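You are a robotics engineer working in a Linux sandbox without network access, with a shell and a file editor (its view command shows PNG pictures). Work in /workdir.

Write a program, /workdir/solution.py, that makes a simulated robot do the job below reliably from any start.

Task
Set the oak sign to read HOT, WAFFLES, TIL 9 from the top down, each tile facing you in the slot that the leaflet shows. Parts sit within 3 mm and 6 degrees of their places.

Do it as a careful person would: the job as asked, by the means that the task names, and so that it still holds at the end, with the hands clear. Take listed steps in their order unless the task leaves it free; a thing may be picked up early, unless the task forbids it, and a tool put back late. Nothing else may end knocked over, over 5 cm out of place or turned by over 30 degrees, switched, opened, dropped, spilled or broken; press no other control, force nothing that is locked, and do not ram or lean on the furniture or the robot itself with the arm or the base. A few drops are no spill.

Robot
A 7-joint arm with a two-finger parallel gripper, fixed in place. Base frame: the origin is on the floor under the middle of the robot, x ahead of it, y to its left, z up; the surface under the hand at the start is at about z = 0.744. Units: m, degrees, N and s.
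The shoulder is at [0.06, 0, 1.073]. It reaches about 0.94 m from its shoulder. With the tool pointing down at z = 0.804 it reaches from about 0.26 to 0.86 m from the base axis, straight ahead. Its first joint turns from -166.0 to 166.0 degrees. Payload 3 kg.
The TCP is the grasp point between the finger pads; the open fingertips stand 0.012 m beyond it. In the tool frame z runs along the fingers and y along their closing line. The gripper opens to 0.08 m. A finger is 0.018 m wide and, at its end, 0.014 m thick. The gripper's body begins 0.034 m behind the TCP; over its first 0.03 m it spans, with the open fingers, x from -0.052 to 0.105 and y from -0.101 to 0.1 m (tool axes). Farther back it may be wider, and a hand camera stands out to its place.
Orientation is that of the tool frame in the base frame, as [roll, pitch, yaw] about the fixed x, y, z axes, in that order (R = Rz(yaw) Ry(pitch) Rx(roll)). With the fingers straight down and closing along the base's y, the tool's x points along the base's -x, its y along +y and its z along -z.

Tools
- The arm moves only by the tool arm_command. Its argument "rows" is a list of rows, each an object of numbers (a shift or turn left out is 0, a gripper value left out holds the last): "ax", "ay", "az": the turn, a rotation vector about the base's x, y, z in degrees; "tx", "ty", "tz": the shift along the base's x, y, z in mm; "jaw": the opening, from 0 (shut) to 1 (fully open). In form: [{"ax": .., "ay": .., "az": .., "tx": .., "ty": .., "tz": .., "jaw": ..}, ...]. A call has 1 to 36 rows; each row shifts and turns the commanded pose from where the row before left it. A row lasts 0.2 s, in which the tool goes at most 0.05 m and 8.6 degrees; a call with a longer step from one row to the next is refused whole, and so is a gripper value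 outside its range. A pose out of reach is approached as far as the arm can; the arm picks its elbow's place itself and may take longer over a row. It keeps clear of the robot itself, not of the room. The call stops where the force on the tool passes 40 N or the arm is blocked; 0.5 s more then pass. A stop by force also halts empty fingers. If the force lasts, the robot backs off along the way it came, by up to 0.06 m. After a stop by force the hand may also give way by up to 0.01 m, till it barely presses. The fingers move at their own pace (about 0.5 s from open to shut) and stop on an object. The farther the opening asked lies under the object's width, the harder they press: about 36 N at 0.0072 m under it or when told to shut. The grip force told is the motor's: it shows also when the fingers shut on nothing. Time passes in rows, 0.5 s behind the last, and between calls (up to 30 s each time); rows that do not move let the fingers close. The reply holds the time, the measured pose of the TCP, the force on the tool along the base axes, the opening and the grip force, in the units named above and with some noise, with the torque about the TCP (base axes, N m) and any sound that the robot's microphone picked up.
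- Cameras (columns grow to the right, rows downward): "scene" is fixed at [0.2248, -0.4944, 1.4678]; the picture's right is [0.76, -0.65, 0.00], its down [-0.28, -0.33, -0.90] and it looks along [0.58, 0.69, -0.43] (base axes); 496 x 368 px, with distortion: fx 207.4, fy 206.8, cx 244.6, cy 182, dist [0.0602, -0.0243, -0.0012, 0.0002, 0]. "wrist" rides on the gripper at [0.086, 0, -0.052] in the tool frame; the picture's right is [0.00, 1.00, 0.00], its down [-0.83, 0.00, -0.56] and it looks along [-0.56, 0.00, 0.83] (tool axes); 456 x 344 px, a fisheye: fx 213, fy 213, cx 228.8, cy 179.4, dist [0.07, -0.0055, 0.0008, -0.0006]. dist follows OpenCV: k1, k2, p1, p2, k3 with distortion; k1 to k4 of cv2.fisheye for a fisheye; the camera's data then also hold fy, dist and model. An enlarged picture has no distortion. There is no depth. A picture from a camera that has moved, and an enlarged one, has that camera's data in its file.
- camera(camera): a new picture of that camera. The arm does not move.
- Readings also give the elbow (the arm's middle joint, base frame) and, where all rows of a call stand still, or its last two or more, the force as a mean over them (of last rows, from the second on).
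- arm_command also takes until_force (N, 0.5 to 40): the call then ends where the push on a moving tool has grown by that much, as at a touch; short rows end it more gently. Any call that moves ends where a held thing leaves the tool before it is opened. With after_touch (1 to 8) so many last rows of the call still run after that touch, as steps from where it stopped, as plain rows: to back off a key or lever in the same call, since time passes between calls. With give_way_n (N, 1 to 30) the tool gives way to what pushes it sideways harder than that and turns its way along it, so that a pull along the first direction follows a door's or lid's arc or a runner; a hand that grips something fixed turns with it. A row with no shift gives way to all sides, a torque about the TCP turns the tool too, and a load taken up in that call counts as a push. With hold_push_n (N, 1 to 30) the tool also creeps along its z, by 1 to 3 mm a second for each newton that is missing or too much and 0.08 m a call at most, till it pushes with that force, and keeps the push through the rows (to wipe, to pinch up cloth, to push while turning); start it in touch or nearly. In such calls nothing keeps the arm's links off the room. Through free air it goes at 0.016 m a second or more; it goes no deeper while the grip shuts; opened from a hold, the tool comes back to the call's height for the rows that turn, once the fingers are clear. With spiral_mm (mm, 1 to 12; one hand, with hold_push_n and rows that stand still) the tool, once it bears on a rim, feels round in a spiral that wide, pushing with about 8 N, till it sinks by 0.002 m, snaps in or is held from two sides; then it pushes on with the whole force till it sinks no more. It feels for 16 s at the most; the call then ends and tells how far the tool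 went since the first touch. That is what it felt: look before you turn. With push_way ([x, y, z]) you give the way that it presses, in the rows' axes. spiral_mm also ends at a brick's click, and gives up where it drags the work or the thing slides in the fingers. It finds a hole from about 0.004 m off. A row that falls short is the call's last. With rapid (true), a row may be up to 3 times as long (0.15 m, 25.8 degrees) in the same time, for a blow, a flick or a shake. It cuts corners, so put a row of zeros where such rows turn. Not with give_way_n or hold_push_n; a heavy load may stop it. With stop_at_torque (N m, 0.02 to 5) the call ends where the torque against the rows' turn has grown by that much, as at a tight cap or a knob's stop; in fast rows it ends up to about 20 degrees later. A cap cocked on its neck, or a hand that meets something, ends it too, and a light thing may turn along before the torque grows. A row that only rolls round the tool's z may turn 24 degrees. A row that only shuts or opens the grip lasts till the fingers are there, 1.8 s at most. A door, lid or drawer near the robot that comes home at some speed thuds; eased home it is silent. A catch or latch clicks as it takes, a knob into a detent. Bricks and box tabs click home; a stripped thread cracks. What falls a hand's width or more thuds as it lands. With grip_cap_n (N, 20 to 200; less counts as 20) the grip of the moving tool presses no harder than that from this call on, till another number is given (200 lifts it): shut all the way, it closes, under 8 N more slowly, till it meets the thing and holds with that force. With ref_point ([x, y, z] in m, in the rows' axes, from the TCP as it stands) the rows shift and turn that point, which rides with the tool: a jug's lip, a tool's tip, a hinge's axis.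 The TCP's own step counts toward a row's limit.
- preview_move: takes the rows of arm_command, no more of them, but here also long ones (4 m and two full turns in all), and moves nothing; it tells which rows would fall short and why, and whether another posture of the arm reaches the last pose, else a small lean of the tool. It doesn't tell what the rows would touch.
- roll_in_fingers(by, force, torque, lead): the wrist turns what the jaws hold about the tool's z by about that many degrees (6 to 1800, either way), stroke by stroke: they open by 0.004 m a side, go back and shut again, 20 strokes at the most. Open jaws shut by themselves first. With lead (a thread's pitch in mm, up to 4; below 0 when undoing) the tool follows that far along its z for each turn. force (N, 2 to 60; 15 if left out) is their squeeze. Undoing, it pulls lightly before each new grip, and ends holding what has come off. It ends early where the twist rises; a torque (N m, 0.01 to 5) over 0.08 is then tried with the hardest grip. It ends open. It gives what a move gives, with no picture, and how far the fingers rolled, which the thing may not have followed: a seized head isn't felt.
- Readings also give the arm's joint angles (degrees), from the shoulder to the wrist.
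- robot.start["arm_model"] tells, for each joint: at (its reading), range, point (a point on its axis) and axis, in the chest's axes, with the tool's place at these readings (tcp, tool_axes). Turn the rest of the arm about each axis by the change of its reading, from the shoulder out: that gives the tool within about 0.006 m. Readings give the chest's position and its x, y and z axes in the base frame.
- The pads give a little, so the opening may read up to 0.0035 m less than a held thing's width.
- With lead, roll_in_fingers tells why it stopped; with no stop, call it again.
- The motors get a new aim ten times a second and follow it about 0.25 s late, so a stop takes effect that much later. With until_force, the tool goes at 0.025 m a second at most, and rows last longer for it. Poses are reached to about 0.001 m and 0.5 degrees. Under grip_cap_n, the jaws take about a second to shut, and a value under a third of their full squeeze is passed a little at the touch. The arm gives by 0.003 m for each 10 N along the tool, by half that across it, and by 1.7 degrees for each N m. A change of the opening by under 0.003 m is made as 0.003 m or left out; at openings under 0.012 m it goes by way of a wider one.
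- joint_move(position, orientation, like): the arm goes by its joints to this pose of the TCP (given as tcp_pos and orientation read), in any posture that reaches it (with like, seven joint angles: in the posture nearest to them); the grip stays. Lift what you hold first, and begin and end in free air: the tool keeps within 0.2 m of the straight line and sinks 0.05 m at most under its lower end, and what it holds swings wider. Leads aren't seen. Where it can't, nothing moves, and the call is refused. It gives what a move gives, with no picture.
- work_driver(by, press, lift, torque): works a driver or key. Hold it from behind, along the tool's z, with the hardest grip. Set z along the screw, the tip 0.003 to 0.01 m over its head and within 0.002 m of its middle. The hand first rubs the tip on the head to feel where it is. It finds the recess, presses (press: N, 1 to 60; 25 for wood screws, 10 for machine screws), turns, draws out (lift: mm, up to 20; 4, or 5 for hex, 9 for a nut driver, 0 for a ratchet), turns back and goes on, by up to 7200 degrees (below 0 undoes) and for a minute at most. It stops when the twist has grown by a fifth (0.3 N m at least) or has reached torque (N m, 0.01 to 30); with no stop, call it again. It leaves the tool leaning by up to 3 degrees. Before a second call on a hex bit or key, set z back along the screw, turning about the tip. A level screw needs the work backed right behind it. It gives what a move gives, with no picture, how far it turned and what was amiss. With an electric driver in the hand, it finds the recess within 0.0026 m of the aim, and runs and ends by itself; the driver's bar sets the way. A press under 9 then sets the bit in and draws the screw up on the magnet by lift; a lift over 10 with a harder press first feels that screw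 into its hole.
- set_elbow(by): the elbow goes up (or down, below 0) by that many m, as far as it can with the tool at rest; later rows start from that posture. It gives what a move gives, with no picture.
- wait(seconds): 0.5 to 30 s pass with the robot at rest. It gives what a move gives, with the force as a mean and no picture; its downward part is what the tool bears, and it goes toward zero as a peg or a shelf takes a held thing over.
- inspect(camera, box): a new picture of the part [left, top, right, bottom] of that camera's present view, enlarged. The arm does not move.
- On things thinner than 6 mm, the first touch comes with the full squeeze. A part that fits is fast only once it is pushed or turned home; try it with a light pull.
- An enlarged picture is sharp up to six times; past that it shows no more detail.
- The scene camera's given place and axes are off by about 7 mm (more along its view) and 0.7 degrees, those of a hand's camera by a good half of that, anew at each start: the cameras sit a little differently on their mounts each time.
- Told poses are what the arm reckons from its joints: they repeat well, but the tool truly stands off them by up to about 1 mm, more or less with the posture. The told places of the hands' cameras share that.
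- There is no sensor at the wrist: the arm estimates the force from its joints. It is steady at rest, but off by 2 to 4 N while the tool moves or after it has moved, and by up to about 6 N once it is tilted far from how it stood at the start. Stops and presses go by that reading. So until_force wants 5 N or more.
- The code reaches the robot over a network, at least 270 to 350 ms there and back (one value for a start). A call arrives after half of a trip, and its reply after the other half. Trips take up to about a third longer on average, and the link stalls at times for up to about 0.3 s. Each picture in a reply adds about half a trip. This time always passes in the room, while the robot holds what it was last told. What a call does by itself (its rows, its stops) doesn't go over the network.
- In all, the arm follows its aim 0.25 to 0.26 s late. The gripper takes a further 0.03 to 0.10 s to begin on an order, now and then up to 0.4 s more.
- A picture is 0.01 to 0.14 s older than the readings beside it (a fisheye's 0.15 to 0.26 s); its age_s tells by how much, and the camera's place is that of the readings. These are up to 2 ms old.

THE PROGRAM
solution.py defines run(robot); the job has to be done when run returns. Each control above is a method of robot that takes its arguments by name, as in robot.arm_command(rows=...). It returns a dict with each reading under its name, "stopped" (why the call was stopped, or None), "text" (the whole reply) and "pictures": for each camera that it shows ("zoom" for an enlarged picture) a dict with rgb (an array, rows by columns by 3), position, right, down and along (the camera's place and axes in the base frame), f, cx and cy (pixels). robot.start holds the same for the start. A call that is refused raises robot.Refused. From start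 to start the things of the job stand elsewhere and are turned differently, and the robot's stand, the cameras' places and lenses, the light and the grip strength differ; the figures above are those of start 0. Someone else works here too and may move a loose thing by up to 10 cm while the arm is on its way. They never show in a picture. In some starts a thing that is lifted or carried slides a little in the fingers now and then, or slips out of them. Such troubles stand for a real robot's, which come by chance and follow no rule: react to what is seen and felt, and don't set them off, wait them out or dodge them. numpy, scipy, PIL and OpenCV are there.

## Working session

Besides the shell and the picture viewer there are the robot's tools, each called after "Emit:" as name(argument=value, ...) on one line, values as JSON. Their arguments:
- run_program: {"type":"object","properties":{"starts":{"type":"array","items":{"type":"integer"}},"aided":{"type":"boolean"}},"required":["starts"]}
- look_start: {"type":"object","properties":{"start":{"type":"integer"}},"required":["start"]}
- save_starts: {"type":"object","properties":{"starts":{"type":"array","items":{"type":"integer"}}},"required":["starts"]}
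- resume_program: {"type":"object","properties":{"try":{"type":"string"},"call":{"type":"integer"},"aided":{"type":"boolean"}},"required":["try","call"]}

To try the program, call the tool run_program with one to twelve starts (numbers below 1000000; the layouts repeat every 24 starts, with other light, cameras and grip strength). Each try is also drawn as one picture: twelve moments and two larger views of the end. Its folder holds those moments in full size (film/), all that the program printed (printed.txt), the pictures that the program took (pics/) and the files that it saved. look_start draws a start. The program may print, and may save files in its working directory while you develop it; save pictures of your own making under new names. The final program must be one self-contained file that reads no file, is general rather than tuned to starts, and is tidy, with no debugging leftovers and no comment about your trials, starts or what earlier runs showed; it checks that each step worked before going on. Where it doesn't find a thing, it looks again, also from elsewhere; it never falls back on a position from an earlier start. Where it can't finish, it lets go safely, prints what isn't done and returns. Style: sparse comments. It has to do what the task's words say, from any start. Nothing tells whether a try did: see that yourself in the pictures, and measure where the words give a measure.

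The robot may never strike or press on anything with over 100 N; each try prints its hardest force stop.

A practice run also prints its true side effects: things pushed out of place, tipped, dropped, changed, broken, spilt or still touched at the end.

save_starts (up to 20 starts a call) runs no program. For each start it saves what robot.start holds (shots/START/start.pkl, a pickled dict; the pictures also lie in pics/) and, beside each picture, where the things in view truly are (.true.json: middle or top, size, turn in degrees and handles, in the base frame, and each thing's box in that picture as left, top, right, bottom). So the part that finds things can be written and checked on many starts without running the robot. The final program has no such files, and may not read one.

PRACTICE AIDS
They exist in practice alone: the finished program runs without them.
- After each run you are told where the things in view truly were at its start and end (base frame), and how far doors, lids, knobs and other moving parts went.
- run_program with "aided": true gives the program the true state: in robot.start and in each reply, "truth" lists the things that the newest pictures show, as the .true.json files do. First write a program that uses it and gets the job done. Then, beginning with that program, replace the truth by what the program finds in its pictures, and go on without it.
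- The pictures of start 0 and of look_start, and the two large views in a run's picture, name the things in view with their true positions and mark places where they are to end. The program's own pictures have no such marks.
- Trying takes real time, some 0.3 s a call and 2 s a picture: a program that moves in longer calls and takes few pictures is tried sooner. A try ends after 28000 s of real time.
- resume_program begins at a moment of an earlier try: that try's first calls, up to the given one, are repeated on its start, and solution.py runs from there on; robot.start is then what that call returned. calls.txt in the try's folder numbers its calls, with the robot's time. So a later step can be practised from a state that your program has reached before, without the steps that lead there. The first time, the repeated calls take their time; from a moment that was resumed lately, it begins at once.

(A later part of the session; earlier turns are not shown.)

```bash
            self.tile, self.target = holder.tiles.pop(slot), target
            arm.rise(0.03)

    def check_grip(self, knocked):
        """Sees how the tile sits in the fingers; True if it sits as known."""
        arm = self.arm
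        view = arm.look(apply(arm.pose @ arm.held, [0, 0, 0.03]), zoom=75 if arm.opening < 0.02 else 110)
        view.held, guess = Boxes(), view.tool @ arm.held
        if arm.opening < 0.02:
            pose, fit = fit_slip(guess, view, self.scene.dark(), [0.0005, 0.003, 4 if knocked else 1])
        else:
            free = 1 - abs(arm.held[1, :3])
            pose, fit = fit_tile(guess, [view], [*(0.0005 + 0.003 * free), *(7 - 6 * free)], reaches=(20, 10, 5, 3, 2),
                                 dark=self.scene.dark() + fingers(arm.opening).at(view.tool))
        change = (inv(guess) @ pose)[:3, 3]
        if fit.share < 0.55 or (not knocked and (abs(change) < [0.0013, 0.0004, 0.002]).all()):
            return True
        arm.held = inv(view.tool) @ pose
        return False

    def insert(self, holder, slot, facing):
        """Stands the held tile in a slot; False if it would not go in."""
        arm = self.arm
        for attempt, nudge in enumerate(NUDGES):
            entry = self.plan.entry(holder, slot, facing, arm.held)
            if entry is not None:
                if not self.approach(holder, entry @ inv(arm.held), 0.05):
                    continue
                if not self.check_grip(knocked=attempt > 0):
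                    entry = self.plan.entry(holder, slot, facing, arm.held)
            if entry is None:
                raise Trouble("the tile cannot be brought to its slot as it is held")
            tool = holder.pose @ shift(*nudge) @ entry @ inv(arm.held)
            mouth = holder.mouths[slot][2]
            if arm.follow([shift(z=mouth - entry[2, 3] + 0.005) @ tool], step=0.015):
                arm.follow([tool], step=0.003, until_force=8)
            if mouth - (inv(holder.pose) @ arm.pose @ arm.held)[2, 3] > min(mouth - entry[2, 3] - 0.0012, 0.006):
                self.let_go(PLAY)
                self.check_seated(holder, slot, facing)
                return True
            arm.rise(0.025)
        return False

    def let_go(self, play):
        arm = self.arm
        self.last_seen, arm.held = (arm.pose @ arm.held @ TILE_MIDDLE)[:3, 3], None
        arm.grip(min(arm.opening + play + 0.0005, FULL_OPENING))
        arm.rise(0.06)

    def check_seated(self, holder, slot, facing):
        seat = holder.pose @ holder.seat(slot)
        view = self.arm.look(apply(seat, [0, 0, 0.035]))
        pose, fit = fit_tile(seat, [view], [0.0005, 0.0005, 0.002, 4, 0.5, 1], self.scene.ground().grown(0.001) + self.scene.dark(),
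                             self.scene.dark(), shift(z=0.006), (14, 8, 4, 2))
        if fit.share > 0.45 and is_seated(pose, seat):
            self.settle(holder, slot, facing)

    def settle(self, holder, slot, facing):
        """Notes that the tile now stands in this slot, and reads it if it has been out of the hand."""
        known, tile = self.target is not None, self.tile
        self.tile = self.target = self.last_seen = None
        self.failed_grasps = []
        holder.tiles[slot] = Tile(tile.letter, facing) if known else Tile()
        if not known:
            self.scene.read_tiles(holder, FACINGS)

    def lay_down(self):
        arm = self.arm
        tool = self.plan.laying(arm.held, arm.pose[:3, 3])
        if tool is None:
            raise Trouble("there is no free place to lay the tile")
        self.scene.go(within_reach(shift(z=0.04) @ tool)[0])
        arm.follow([tool], step=0.005, until_force=6)
        self.target = None
        self.let_go(0.02)

    def put_away(self):
        """Brings the held tile to the sign, else to a free slot for a new grip, else onto the table."""
        arm, plan = self.arm, self.plan
        place = self.stand, self.target, 1
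        if self.target is None or self.target in self.stand.tiles or plan.entry(*place, arm.held) is None:
            sure = abs(arm.opening - width(arm.held)) < 0.003
            place = plan.parking(arm.held, self.target, arm.pose[:3, 3]) if sure else None
        if place is None or not self.insert(*place):
            self.lay_down()

    def retrieve(self):
        """Finds the tile that is neither in the hand nor in a known slot, and picks it up."""
        arm, scene = self.arm, self.scene
        self.target = None
        if self.last_seen is None:
            self.last_seen = arm.pose[:3, 3]
        pose = scene.find_loose_tile(self.last_seen)
        grasp = None
        if pose is not None:
            self.last_seen = (pose @ TILE_MIDDLE)[:3, 3]
            for holder in scene.holders:
                for slot in range(len(holder.mouths)):
                    if is_seated(pose, holder.pose @ holder.seat(slot)):
                        return self.settle(holder, slot, 1)
            grasp = self.plan.loose_grasp(pose, self.failed_grasps)
        if grasp is None or len(self.failed_grasps) > 7:
            print(f"A dropped {self.tile.letter} {'was not found' if pose is None else 'could not be picked up'}.")
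            self.tile, self.last_seen, self.failed_grasps = None, None, []
            return None
        tool, opening = grasp
        self.failed_grasps.append(tool)
        scene.go(within_reach(shift(z=0.07) @ tool)[0], opening)
        self.take(tool, width(inv(tool) @ pose), slack=0.03)
        arm.held, self.last_seen = squared(inv(arm.pose) @ pose), None
        return arm.rise(0.04)

    def slide(self, holder, grip, opening, goal):
        arm, heavy = self.arm, holder is self.stand
        if not self.approach(holder, grip, 0.075, opening):
            return
        self.take(holder.pose @ grip, TIER if heavy else TILE_THICK, cap=22 if heavy else 200)
        arm.follow([blend(holder.pose, goal, share) @ grip for share in (0.25, 0.5, 0.75, 1)], step=0.006)
        moved = arm.pose @ inv(grip)
        holder.pose = level(*moved[:2, 3], self.scene.table, bearing(moved[:3, 0]))
        arm.grip(opening)
        arm.rise(0.06)
        self.scene.find_again(holder)
        self.scene.read_tiles(holder)

    # -- the order of work

    def arrange(self, holder, moves):
        """Slides the holder if these moves need that, or back to its place if there are none; True if it did."""
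        if holder is self.stand:
            slide = self.plan.stand_slide([target for _, _, target in moves if target is not None])
        else:
            slide = self.plan.rack_slide(holder, [(slot, target) for source, slot, target in moves if source is holder])
        if slide:
            self.slide(holder, *slide)
        return slide is not None

    def fetch(self, moves):
        holder, slot, target = moves[0]
        if moves[-1][2] is None and self.arrange(moves[-1][0], moves):
            return
        if target is None:
            self.given_up.update(self.missing())
            return
        if self.arrange(self.stand, moves) or (holder is not self.stand and self.arrange(holder, moves)):
            return
        picking, setting = self.plan.pick_costs(holder, slot, holder.tiles[slot].facing), self.plan.setting_costs(target)
        if target in self.stand.tiles or not np.isfinite(picking + setting).any():
            setting = self.plan.parking_costs(self.plan.parking_places(target), GRASPS).min(0, initial=np.inf)
        if np.isfinite(picking + setting).any():
            self.pick(holder, slot, GRASPS[np.argmin(picking + setting)], target)
        else:
            print(f"The {WANTED[target]} or its slot is out of reach.")
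            self.given_up.add(target)

    def step(self):
        """Does what is due next; False when nothing is."""
        if self.tile and self.arm.held is None:
            self.retrieve()
        elif self.tile:
            self.put_away()
        elif self.moves():
            self.fetch(self.moves())
        else:
            return any(self.arrange(holder, []) for holder in self.scene.holders[::-1])
        return True

    def work(self):
        self.scene.survey()
        for rack in self.scene.racks:
            self.scene.read_tiles(rack)
        troubles = 0
        for _ in range(120):
            try:
                if not self.step():
                    return
            except Trouble as trouble:
                troubles += 1
                if troubles > 15:
                    raise
                print(f"Trying again: {trouble}.")
        raise Trouble("it takes too many steps")


def run(robot):
    job = Job(robot)
    try:
        job.work()
    except Trouble as trouble:
        print(f"Stopped: {trouble}.")
    for slot in job.missing():
        print(f"Not done: {WANTED[slot]} in row {slot // 7 + 1}, slot {slot % 7 + 1}.")
E
python - <<'E'
from ed import F
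with F('a') as f:
    f.sub('def radius(points):','''def squared(held):
    """The pose in the tool's frame that a tile takes when the fingers shut on it."""
    middle = held @ shift(z=TILE_HEIGHT / 2)
    axis = middle[:3, abs(middle[1, :3]).argmax()]
    rotation = unit(np.cross(axis, [0, np.sign(axis[1]), 0])) * np.arccos(min(abs(axis[1]), 1))
    middle[:3, :3], middle[1, 3] = Rotation.from_rotvec(rotation).as_matrix() @ middle[:3, :3], 0
    return middle @ shift(z=-TILE_HEIGHT / 2)


def radius(points):''')
    f.sub('''def new_stand():''','''def is_seated(pose, seat):
    foot, top = apply(inv(seat) @ pose, [(0, 0, 0), (0, 0, TILE_HEIGHT)])
    return norm(foot) < 0.0035 and norm(top[:2]) < 0.005


def new_stand():''')
with F('dev.py') as f:
    f.span("_wrap(Scene, 'best_fit'","exec(EXTRA)",'''_wrap(Scene, 'best_fit', lambda r, s, h, *a: f'{h.name} {_p(r[0])} {r[1]:.2f}')
_wrap(None, 'fit_leaflet', lambda r, *a: f'{_p(r[0])} {r[1]:.2f}')
_wrap(None, 'fit_mount', lambda r, *a: f'{r[0][:3,3]*1000} {_p(r[1])} {r[2].share:.2f}')
_wrap(Scene, 'read_tiles', lambda r, s, h, *a: _tl(h))
_wrap(Scene, 'find_again', lambda r, s, h, *a: f'AGAIN {h.name} {_p(h.pose)} home {_p(h.home)}')
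_gs = lambda g: f'side {np.sign(g[0,0]):.0f} tilt {np.degrees(np.arcsin(g[0,2])):.0f} tip {apply(g,[0,0,FINGERTIP])[[0,2]]*1000-[0,59]}'
_wrap(Job, 'pick', lambda r, s, h, k, g, t: f'{WANTED[t]} {h.name} {k} {_gs(g)}')
_wrap(Job, 'insert', lambda r, s, h, k, f: f'{h.name} {k} {f} -> {r} {"UNSEATED" if r and s.tile else ""}')
_wrap(Job, 'slide', lambda r, s, h, g, o, goal: f'SLIDE {h.name} grip {g[:3,3]*1000} goal {_p(goal)} got {_p(h.pose)}')
_wrap(Job, 'lay_down', lambda r, s: f'LAID {s.last_seen*1000}')
_d = lambda g, r: f'{(inv(g)@r[0])[:3,3]*1000} {difference(np.eye(4), inv(g)@r[0])[1]} {r[1].share:.2f} n={r[1].count}'
_wrap(None, 'fit_slip', lambda r, g, *a: _d(g, r))
_ft = fit_tile
def fit_tile(g, *a, **k):
    r = _ft(g, *a, **k); w = sys._getframe(1).f_code.co_name
    if w.startswith('check'): P('  ' + w, _d(g, r))
    return r
_tp = lambda T: f'{(T@shift(z=.0295))[:3,3]*1000} normal {T[:3,1]*10} up {T[:3,2]*10}'
_wrap(None, 'dark_spots', lambda r, *a: f'LOOSE {np.array(r)*1000}'.replace('\\n', ''))
_wrap(None, 'find_tile', lambda r, *a: f'LOOSE {_tp(r[0])} {r[1]:.2f}')
_wrap(Planner, 'loose_grasp', lambda r, s, p, *a: 'LOOSE None' if r is None else f'LOOSE at {(inv(p)@r[0])[:3,3]*1000} closing {(inv(p)@r[0])[:3,1]*10} polar {polar(r[0])} open {r[1]*1000:.0f}')
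''')
E
python build.py
cat > dry.py <<'E'
from lg import *
import sys,os,truth
def tp(s):
    T=truth.load(s); z=T[0]['foot_top_z'][0]; g=lambda t:level(*t['centre'][:2],z,t['yaw'])
    lf=[g(t) for t in T if 'leaflet' in t['name']]
    return g(T[0]),[g([t for t in T if t['name']=='letter h tile'][0]),g([t for t in T if t['name']=='letter t tile'][1])],lf[0] if lf else None
KN={1:(10,1),25:(11,25),9:(10,9),57:(11,81),13:(11,13)}
ALL=[0,1,25,2,3,4,5,101,30,79,31,8,9,33,57,10,11,12,13,38,39,16,41,18,19,20,21,46,23]
def layout(s):
    S,R,L=tp(s)
    if s in KN: L=list(load(*KN[s]).values())[-1][4]['leaflet'].copy(); L[2,3]=S[2,3]
    if s==31: a=tp(79); L=S@inv(a[0])@a[2]
    if L is None: L=level(*(S[:2,3]+.45*unit(S[:2,3]@turn('z',50)[:2,:2])),S[2,3],0)
    return S,R,L
class Fake:
    Refused=Exception
    def __init__(s,k): s.start=truth.start(k); s.pose=shift(*s.start['tcp_pos'])@turn('xyz',s.start['orientation']); s.w=.08; s.t=0; s.expect=.007
    def arm_command(s,rows,**k):
        for r in rows:
            v=np.array([r.get(q,0) for q in ROW_KEYS]); assert norm(v[:3])<=50 and norm(v[3:])<=8.6
            s.pose=s.pose.copy(); s.pose[:3,3]+=v[:3]/1000; s.pose[:3,:3]=Rotation.from_rotvec(v[3:],degrees=True).as_matrix()@s.pose[:3,:3]
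            if 'jaw' in r: s.w=r['jaw']*.08 or s.expect
        s.t+=.2*len(rows)+.9
        return dict(tcp_pos=s.pose[:3,3],orientation=Rotation.from_matrix(s.pose[:3,:3]).as_euler('xyz',degrees=True),width=s.w,ft_force=[0,0,0],stopped=None,elbow=Posture(s.pose[None]).elbow[0])
def make(s,out):
    S,R,L=layout(s); rb=Fake(s); J=Job(rb); sc=J.scene; sc.table=S[2,3]; sc.stand.pose=sc.stand.home=S; sc.leaflet=L
    for p,l in zip(R,('AEFFHILLM','OPSTTW69')):
        r=new_rack(); r.pose=r.home=p; r.tiles={k:Tile(c) for k,c in enumerate(l)}; sc.racks.append(r)
    sc.survey=lambda:J.arm.rise(1.13-J.arm.aim[2,3]); sc.read_tiles=lambda *a:None; sc.check=lambda *a:True; sc.find_again=lambda h:None; J.check_grip=lambda knocked:True
    def seated(h,k,f):
        if not(h is sc.stand and k in WANTED): out.append(f'(park {h.name}{k})')
        J.settle(h,k,f)
    J.check_seated=seated
    tk=J.take
    def take(tool,expected,*a,**k): rb.expect=expected; tk(tool,expected,*a,**k)
    J.take=take; pk=J.pick; sl=J.slide
    def pick(h,k,g,t): a=round(np.degrees(np.arcsin(g[0,2]))); out.append(WANTED[t]+(f'{a:+d}' if abs(a)>9 else '')); pk(h,k,g,t)
    def slide(h,g,o,goal,*a): out.append(f'[{"S12"[sc.holders.index(h)]}:{norm((goal-h.pose)[:2,3])*1000:.0f}]'); sl(h,g,o,goal,*a)
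    J.pick,J.slide=pick,slide
    return J
if __name__=='__main__':
  for s in list(map(int,sys.argv[1:])) or ALL:
    out=[]; J=make(s,out); t=time.time(); clean.print=lambda *a:out.append(a[0][:60]) if a[0][:60] not in out else None
    try: J.work()
    except Trouble as e: out.append(str(e))
    print(s,' '.join(out),'| missing',J.missing(),'off',[int(apart(h.pose,h.home)*1000) for h in J.scene.holders],f'{J.arm.robot.t:.0f}s cpu {time.time()-t:.0f}',flush=True)
E
export OMP_NUM_THREADS=1; timeout 500 python dry.py
```

```text
1774 linesTraceback (most recent call last):
  File "/workdir/dry.py", line 1, in <module>
    from lg import *
  File "/workdir/lg.py", line 1, in <module>
    from clean import *
  File "/workdir/clean.py", line 1275, in <module>
    @cache
     ^^^^^
NameError: name 'cache' is not defined
```

```bash
cd /workdir && ls && wc -l src/*.py && cat src/a_geom.py
```

```text
build.py
cal.pkl
cal.py
clean.py
dev.py
dry.py
ed.py
exp_base.py
extra.py
geo.py
lay.py
lay2.py
lay3.py
lg.py
mont.py
pics
rect.py
runs
shots
solution.py
src
start0
t1.py
t2.py
t3.py
t4.py
t5.py
t6.py
truth.py
  350 src/a_geom.py
  485 src/b_vision.py
  113 src/c_arm.py
  249 src/d_scene.py
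  246 src/e_plan.py
  250 src/f_job.py
 1693 total
"""Sets the oak sign to HOT / WAFFLES / TIL 9, row by row from the top.

Lengths are in metres, angles in degrees, and poses are 4x4 matrices in the base frame.
"""
from dataclasses import dataclass, field
from functools import partial
from itertools import product

import cv2
import numpy as np
from numpy.linalg import inv, norm
from scipy.ndimage import map_coordinates
from scipy.optimize import minimize
from scipy.spatial import ConvexHull
from scipy.spatial.transform import Rotation

SIGN = ("  HOT  ", "WAFFLES", " TIL 9 ")  # slot by slot, as on the leaflet
WANTED = {slot: letter for slot, letter in enumerate("".join(SIGN)) if letter != " "}


class Trouble(Exception):
    """A step that did not work."""


# ---------------------------------------------------------------- geometry

def shift(x=0.0, y=0.0, z=0.0):
    pose = np.eye(4)
    pose[:3, 3] = x, y, z
    return pose


def turn(axes, angles):
    pose = np.eye(4)
    pose[:3, :3] = Rotation.from_euler(axes, angles, degrees=True).as_matrix()
    return pose


def level(x, y, z, yaw):
    return shift(x, y, z) @ turn("z", yaw)


def shifts(moves):
    poses = np.tile(np.eye(4), (len(moves), 1, 1))
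    poses[:, :np.shape(moves)[1], 3] = moves
    return poses


def square(span, step):
    """A level grid of points round the origin."""
    line = step * np.arange(-round(span / step), round(span / step) + 1)
    return np.stack(np.meshgrid(line, line, [0.0], indexing="ij"), -1)[:, :, 0]


def apply(pose, points):
    return np.asarray(points) @ pose[:3, :3].T + pose[:3, 3]


def unit(v):
    return v / np.maximum(norm(v, axis=-1, keepdims=True), 1e-12)


def dot(a, b):
    return (a * b).sum(-1)


def bearing(v):
    return np.degrees(np.arctan2(v[..., 1], v[..., 0]))


def wrap(angle):
    return (angle + 180) % 360 - 180


def difference(a, b):
    """Shift and rotation vector that lead from pose a to pose b."""
    return b[:3, 3] - a[:3, 3], Rotation.from_matrix(b[:3, :3] @ a[:3, :3].T).as_rotvec(degrees=True)


def blend(a, b, share):
    move, rotation = difference(a, b)
    pose = shift(*(a[:3, 3] + share * move))
    pose[:3, :3] = Rotation.from_rotvec(share * rotation, degrees=True).as_matrix() @ a[:3, :3]
    return pose


def apart(a, b, lever=0.1):
    move, rotation = difference(a, b)
    return np.hypot(norm(move), lever * np.radians(norm(rotation)))


class Boxes:
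    """A set of oriented boxes."""

    def __init__(self, frames=(), halves=()):
        self.frames = np.reshape(frames, (-1, 4, 4))
        self.halves = np.reshape(halves, (-1, 3))

    @classmethod
    def spanning(cls, *spans):
        spans = np.reshape(spans, (-1, 3, 2))
        return cls([shift(*middle) for middle in spans.mean(2)], np.ptp(spans, axis=2) / 2)

    def __add__(self, other):
        return Boxes(np.r_[self.frames, other.frames], np.r_[self.halves, other.halves])

    def at(self, pose):
        return Boxes(pose @ self.frames, self.halves)

    def grown(self, margin):
        return Boxes(self.frames, self.halves + margin)

    def local(self, points):
        axes = self.frames[:, :3, :3]
        flat = points @ axes.transpose(1, 0, 2).reshape(3, -1)
        return flat.reshape(*points.shape[:-1], len(axes), 3) - np.einsum("bi,bij->bj", self.frames[:, :3, 3], axes)

    def distance(self, points):
        return norm(np.maximum(abs(self.local(points)) - self.halves, 0), axis=-1)

    def corners(self):
        signs = np.array(list(product((-1, 1), repeat=3)))
        return np.concatenate([apply(frame, signs * half) for frame, half in zip(self.frames, self.halves)])

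    def top(self, points):
        """Height of the highest box over or under each point; for level boxes."""
        over = (abs(self.local(points)) <= self.halves)[..., :2].all(-1)
        return (over * (self.frames[:, 2, 3] + self.halves[:, 2])).max(-1)

    def first_hit(self, eye, points):
        """At what share of the way from the eye to each point a box is met."""
        start = self.local(np.asarray(eye))
        ray = self.local(points) - start
        ray[abs(ray) < 1e-9] = 1e-9
        a, b = (-self.halves - start) / ray, (self.halves - start) / ray
        enter, leave = np.minimum(a, b).max(-1), np.maximum(a, b).min(-1)
        return np.where((enter < leave) & (leave > 0), enter, np.inf).min(-1, initial=np.inf)

    def hide(self, eye, points):
        return self.first_hit(eye, points) < 1

    def gap(self, poses, other, far=0.03):
        """Least distance to the other boxes for each pose of this set (separating axes)."""
        frames = poses[:, None] @ self.frames
        near = other.distance(frames[..., :3, 3]) - norm(self.halves, axis=1)[:, None] < far
        n, i, j = np.nonzero(near)
        a, b = frames[n, i], other.frames[j]
        axes_a, axes_b = a[:, :3, :3].transpose(0, 2, 1), b[:, :3, :3].transpose(0, 2, 1)
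        crossed = np.cross(axes_a[:, :, None], axes_b[:, None]).reshape(-1, 9, 3)
        axes = unit(np.concatenate([axes_a, axes_b, crossed + 1e-7], axis=1))
        gaps = (abs(dot(axes, (b - a)[:, None, :3, 3]))
                - dot(abs(axes @ a[:, :3, :3]), self.halves[i, None])
                - dot(abs(axes @ b[:, :3, :3]), other.halves[j, None]))
        least = np.full(len(poses), far)
        np.minimum.at(least, n, gaps.max(1))
        return least


# ---------------------------------------------------------------- the things
# Each thing's frame has x to its right, y to its back and z up from its foot.

TILE_THICK, TILE_HEIGHT, TAB, CHAMFER = 0.007, 0.059, 0.012, 0.0007
TILE_BODY = Boxes.spanning((-0.0188, 0.0188, -0.0035, 0.0035, TAB, TILE_HEIGHT))
TILE = TILE_BODY + Boxes.spanning((-0.013, 0.013, -0.0035, 0.0035, 0, TAB + 0.003))
TILE_MIDDLE = shift(z=0.032)
SLOT_HALF = (0.0135, 0.004)
SHEET = shift(0, -0.0965, 0.002) @ turn("x", 62)
LEAFLET = (Boxes.spanning((-0.21, 0.21, 0, 0.298, -0.003, 0)).at(SHEET)
           + Boxes.spanning((-0.21, 0.21, -0.0965, 0.0965, 0, 0.004), (-0.17, 0.17, 0, 0.07, 0, 0.17)))
FACINGS = (1, -1)


@dataclass(eq=False)
class Tile:
    letter: str = "?"
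    facing: int = 1  # -1 if it faces its holder's back
    likeness: dict = field(default_factory=dict)  # (facing, letter) -> best match so far

    def note(self, facing, matches):
        for letter, match in matches.items():
            self.likeness[facing, letter] = max(match, self.likeness.get((facing, letter), -1))
        if matches:
            second, first = sorted(self.likeness, key=self.likeness.get)[-2:]
            if self.likeness[first] > max(0.8, self.likeness[second] + 0.05):
                self.facing, self.letter = first

    def is_blank(self, facing):
        return max((match for (side, _), match in self.likeness.items() if side == facing), default=1) < 0.6


class Holder:
    """A wooden body with slots: the stand or a rack."""

    def __init__(self, name, body, mouths, depth, symmetry):
        self.name, self.body, self.depth, self.symmetry = name, body, depth, symmetry
        self.mouths = np.array(mouths)
        self.tiles = {}
        self.pose = self.home = None

    def seat(self, slot, facing=1):
        return shift(*self.mouths[slot]) @ shift(z=-self.depth) @ np.diag([facing, facing, 1, 1])

    def tile_boxes(self, without=None):
        return sum((TILE_BODY.at(self.seat(s)) for s in self.tiles if s != without), Boxes())

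    def boxes(self, without=None):
        return self.body + self.tile_boxes(without)


def is_seated(pose, seat):
    foot, top = apply(inv(seat) @ pose, [(0, 0, 0), (0, 0, TILE_HEIGHT)])
    return norm(foot) < 0.0035 and norm(top[:2]) < 0.005


def new_stand():
    body = Boxes.spanning(*[(-0.168, 0.168, 0.025 - 0.05 * row, 0.075, 0, 0.104 - 0.042 * row) for row in range(3)])
    mouths = [(0.044 * column, 0.038 - 0.05 * row, 0.104 - 0.042 * row) for row in range(3) for column in range(-3, 4)]
    return Holder("stand", body, mouths, 0.012, 360)


def new_rack():
    mouths = [(0.056 * column, -0.07 * row, 0.0188) for row in (-1, 0, 1) for column in (-1, 0, 1)]
    rack = Holder("rack", Boxes.spanning((-0.0847, 0.0847, -0.088, 0.088, 0, 0.0188)), mouths, 0.0128, 180)
    rack.tiles = {slot: Tile() for slot in range(9)}
    return rack


# ---------------------------------------------------------------- the robot's shape

SHOULDER = np.array([0.06, 0.0, 1.073])
UPPER_ARM, FOREARM, ELBOW_OFFSET, WRIST_OFFSET, TOOL_LENGTH = 0.316, 0.384, 0.0825, 0.088, 0.207
STRETCH = 0.713  # shoulder to wrist, a little short of a straight arm
ROLL_MIDDLE, ROLL_RANGE = -45.0, 160.0
FINGERTIP, FULL_OPENING = 0.012, 0.08
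DOWN = turn("x", 180)
PALM = Boxes.spanning((-0.019, 0.019, -0.101, 0.101, -0.045, -0.034), (-0.025, 0.025, -0.104, 0.104, -0.07, -0.04),
                      (-0.032, 0.032, -0.104, 0.104, -0.13, -0.06), (-0.052, -0.02, -0.03, 0.03, -0.08, -0.043))
CAMERA = (Boxes.spanning((-0.0125, 0.0125, -0.0125, 0.0125, -0.024, 0)).at(shift(0.086, 0, -0.052) @ turn("y", -34))
          + Boxes.spanning((0.02, 0.09, -0.008, 0.008, -0.09, -0.06)))


def fingers(opening):
    y = opening / 2
    one = Boxes.spanning((-0.009, 0.009, y, y + 0.0145, -0.007, FINGERTIP), (-0.0105, 0.0105, y + 0.007, y + 0.0265, -0.04, -0.006))
    return one + one.at(turn("z", 180))


def hand(opening):
    return PALM + CAMERA + fingers(opening)


def width(held):
    """The opening at which the fingers hold a tile that has this pose in the tool's frame."""
    return np.ptp(TILE.at(held).corners()[:, 1])


def squared(held):
    """The pose in the tool's frame that a tile takes when the fingers shut on it."""
    middle = held @ shift(z=TILE_HEIGHT / 2)
    axis = middle[:3, abs(middle[1, :3]).argmax()]
    rotation = unit(np.cross(axis, [0, np.sign(axis[1]), 0])) * np.arccos(min(abs(axis[1]), 1))
    middle[:3, :3], middle[1, 3] = Rotation.from_rotvec(rotation).as_matrix() @ middle[:3, :3], 0
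    return middle @ shift(z=-TILE_HEIGHT / 2)


def radius(points):
    return norm((points - SHOULDER)[..., :2], axis=-1)


def azimuth(points):
    return bearing(points - SHOULDER)


def polar(pose):
    """A tool pose as heading, radius, height, spin, and lean to the side and inward."""
    heading = azimuth(pose[:3, 3])
    axes = (turn("z", -heading) @ pose)[:3, :3]
    lean = unit(np.cross([0, 0, -1], axes[:, 2])) * np.degrees(np.arccos(min(-axes[2, 2], 1)))
    spin = bearing(Rotation.from_rotvec(-lean, degrees=True).apply(axes[:, 0]))
    return np.array([heading, radius(pose[:3, 3]), pose[2, 3], wrap(spin + 135) - 135, *lean[:2]])


def from_polar(values):
    heading, reach, height, spin, *lean = np.reshape(values, (-1, 6)).T
    turned, spun = (Rotation.from_rotvec(np.outer(angle, [0, 0, 1]), degrees=True) for angle in (heading, spin))
    leaned = Rotation.from_rotvec(np.c_[lean[0], lean[1], 0 * spin], degrees=True)
    poses = np.tile(np.eye(4), (len(heading), 1, 1))
    poses[:, :3, :3] = (turned * leaned * spun).as_matrix()
    poses[:, :3, 3] = turned.apply(np.c_[reach, 0 * reach, height]) + [*SHOULDER[:2], 0]
    return poses @ DOWN


class Posture:
    """The elbow-up postures for an array of tool poses."""

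    def __init__(self, tools):
        x, z = tools[:, :3, 0], tools[:, :3, 2]
        up = np.array([0, 0, 1.0])
        flange = tools[:, :3, 3] - TOOL_LENGTH * z - SHOULDER
        a, b = np.hypot(UPPER_ARM, ELBOW_OFFSET), np.hypot(FOREARM, ELBOW_OFFSET)
        fore = ahead = unit(flange * [1, 1, 0])
        for _ in range(5):
            forward = unit(np.cross(z, np.cross(up, ahead)))
            aside = np.cross(z, forward)
            out = unit(np.maximum(dot(fore, forward), 0.3)[:, None] * forward + dot(fore, aside)[:, None] * aside)
            wrist = flange - WRIST_OFFSET * out
            ahead = unit(wrist * [1, 1, 0])
            self.stretch = norm(wrist, axis=1)
            d = np.clip(self.stretch, 0.1, a + b - 1e-6)[:, None]
            slope = np.arccos(wrist[:, 2] / self.stretch)[:, None]
            upper = slope - np.arccos((a * a + d * d - b * b) / (2 * a * d))
            lower = slope + np.arccos((b * b + d * d - a * a) / (2 * b * d)) + np.arctan2(ELBOW_OFFSET, FOREARM)
            fore = ahead * np.sin(lower) + up * np.cos(lower)
        elbow = a * (ahead * np.sin(upper) + up * np.cos(upper))
        left, hinge = np.cross(up, ahead), np.cross(out, z)
        bend = np.degrees(np.arctan2(dot(fore, out), dot(fore, z)))
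        self.roll = wrap(np.degrees(np.arctan2(dot(np.cross(x, out), z), -dot(out, x))) - ROLL_MIDDLE)
        self.elbow = SHOULDER + elbow
        self.possible = ((self.stretch <= STRETCH) & (self.stretch > 0.26) & (abs(self.roll) <= ROLL_RANGE)
                         & (bend > -22) & (bend < 150) & (abs(dot(fore, hinge)) < 0.2) & (z[:, 2] < -0.6))
        balls = [(wrist, 0.052), (wrist + 0.08 * hinge, 0.052), (wrist - 0.18 * fore + 0.05 * hinge, 0.05)]
        balls += [(flange + t * z, 0.049) for t in (-0.03, 0.02, 0.065)]
        balls += [(wrist - t * fore + 0.085 * hinge, 0.042) for t in (0.06, 0.12)]
        balls += [(wrist - t * fore, 0.065) for t in (0.22, 0.275, 0.33)]
        balls += [(elbow + t * left, 0.068) for t in (-0.055, 0, 0.055)] + [(0.75 * elbow, 0.055)]
        self.balls = SHOULDER + np.stack([middle for middle, _ in balls], axis=1)
        self.radii = np.array([size for _, size in balls])


def clearance(tools, shape, obstacles):
    """Room left round the hand and arm at each tool pose; -1 where the arm cannot take it."""
    tools = np.reshape(tools, (-1, 4, 4))
    posture = Posture(tools)
    room = np.full(len(tools), -1.0)
    ok = posture.possible
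    if ok.any():
        arm = (obstacles.distance(posture.balls[ok]).min(-1) - posture.radii).min(-1)
        room[ok] = np.minimum(arm, shape.gap(tools[ok], obstacles))
    return room


def within_reach(tools):
    """The poses, drawn in toward the shoulder where they lie too far out."""
    tools = np.array(tools).reshape(-1, 4, 4)
    for _ in range(3):
        excess = np.maximum(Posture(tools).stretch - STRETCH + 0.0005, 0)
        tools[:, :2, 3] -= 1.05 * excess[:, None] * unit(tools[:, :2, 3] - SHOULDER[:2])
    return tools
```

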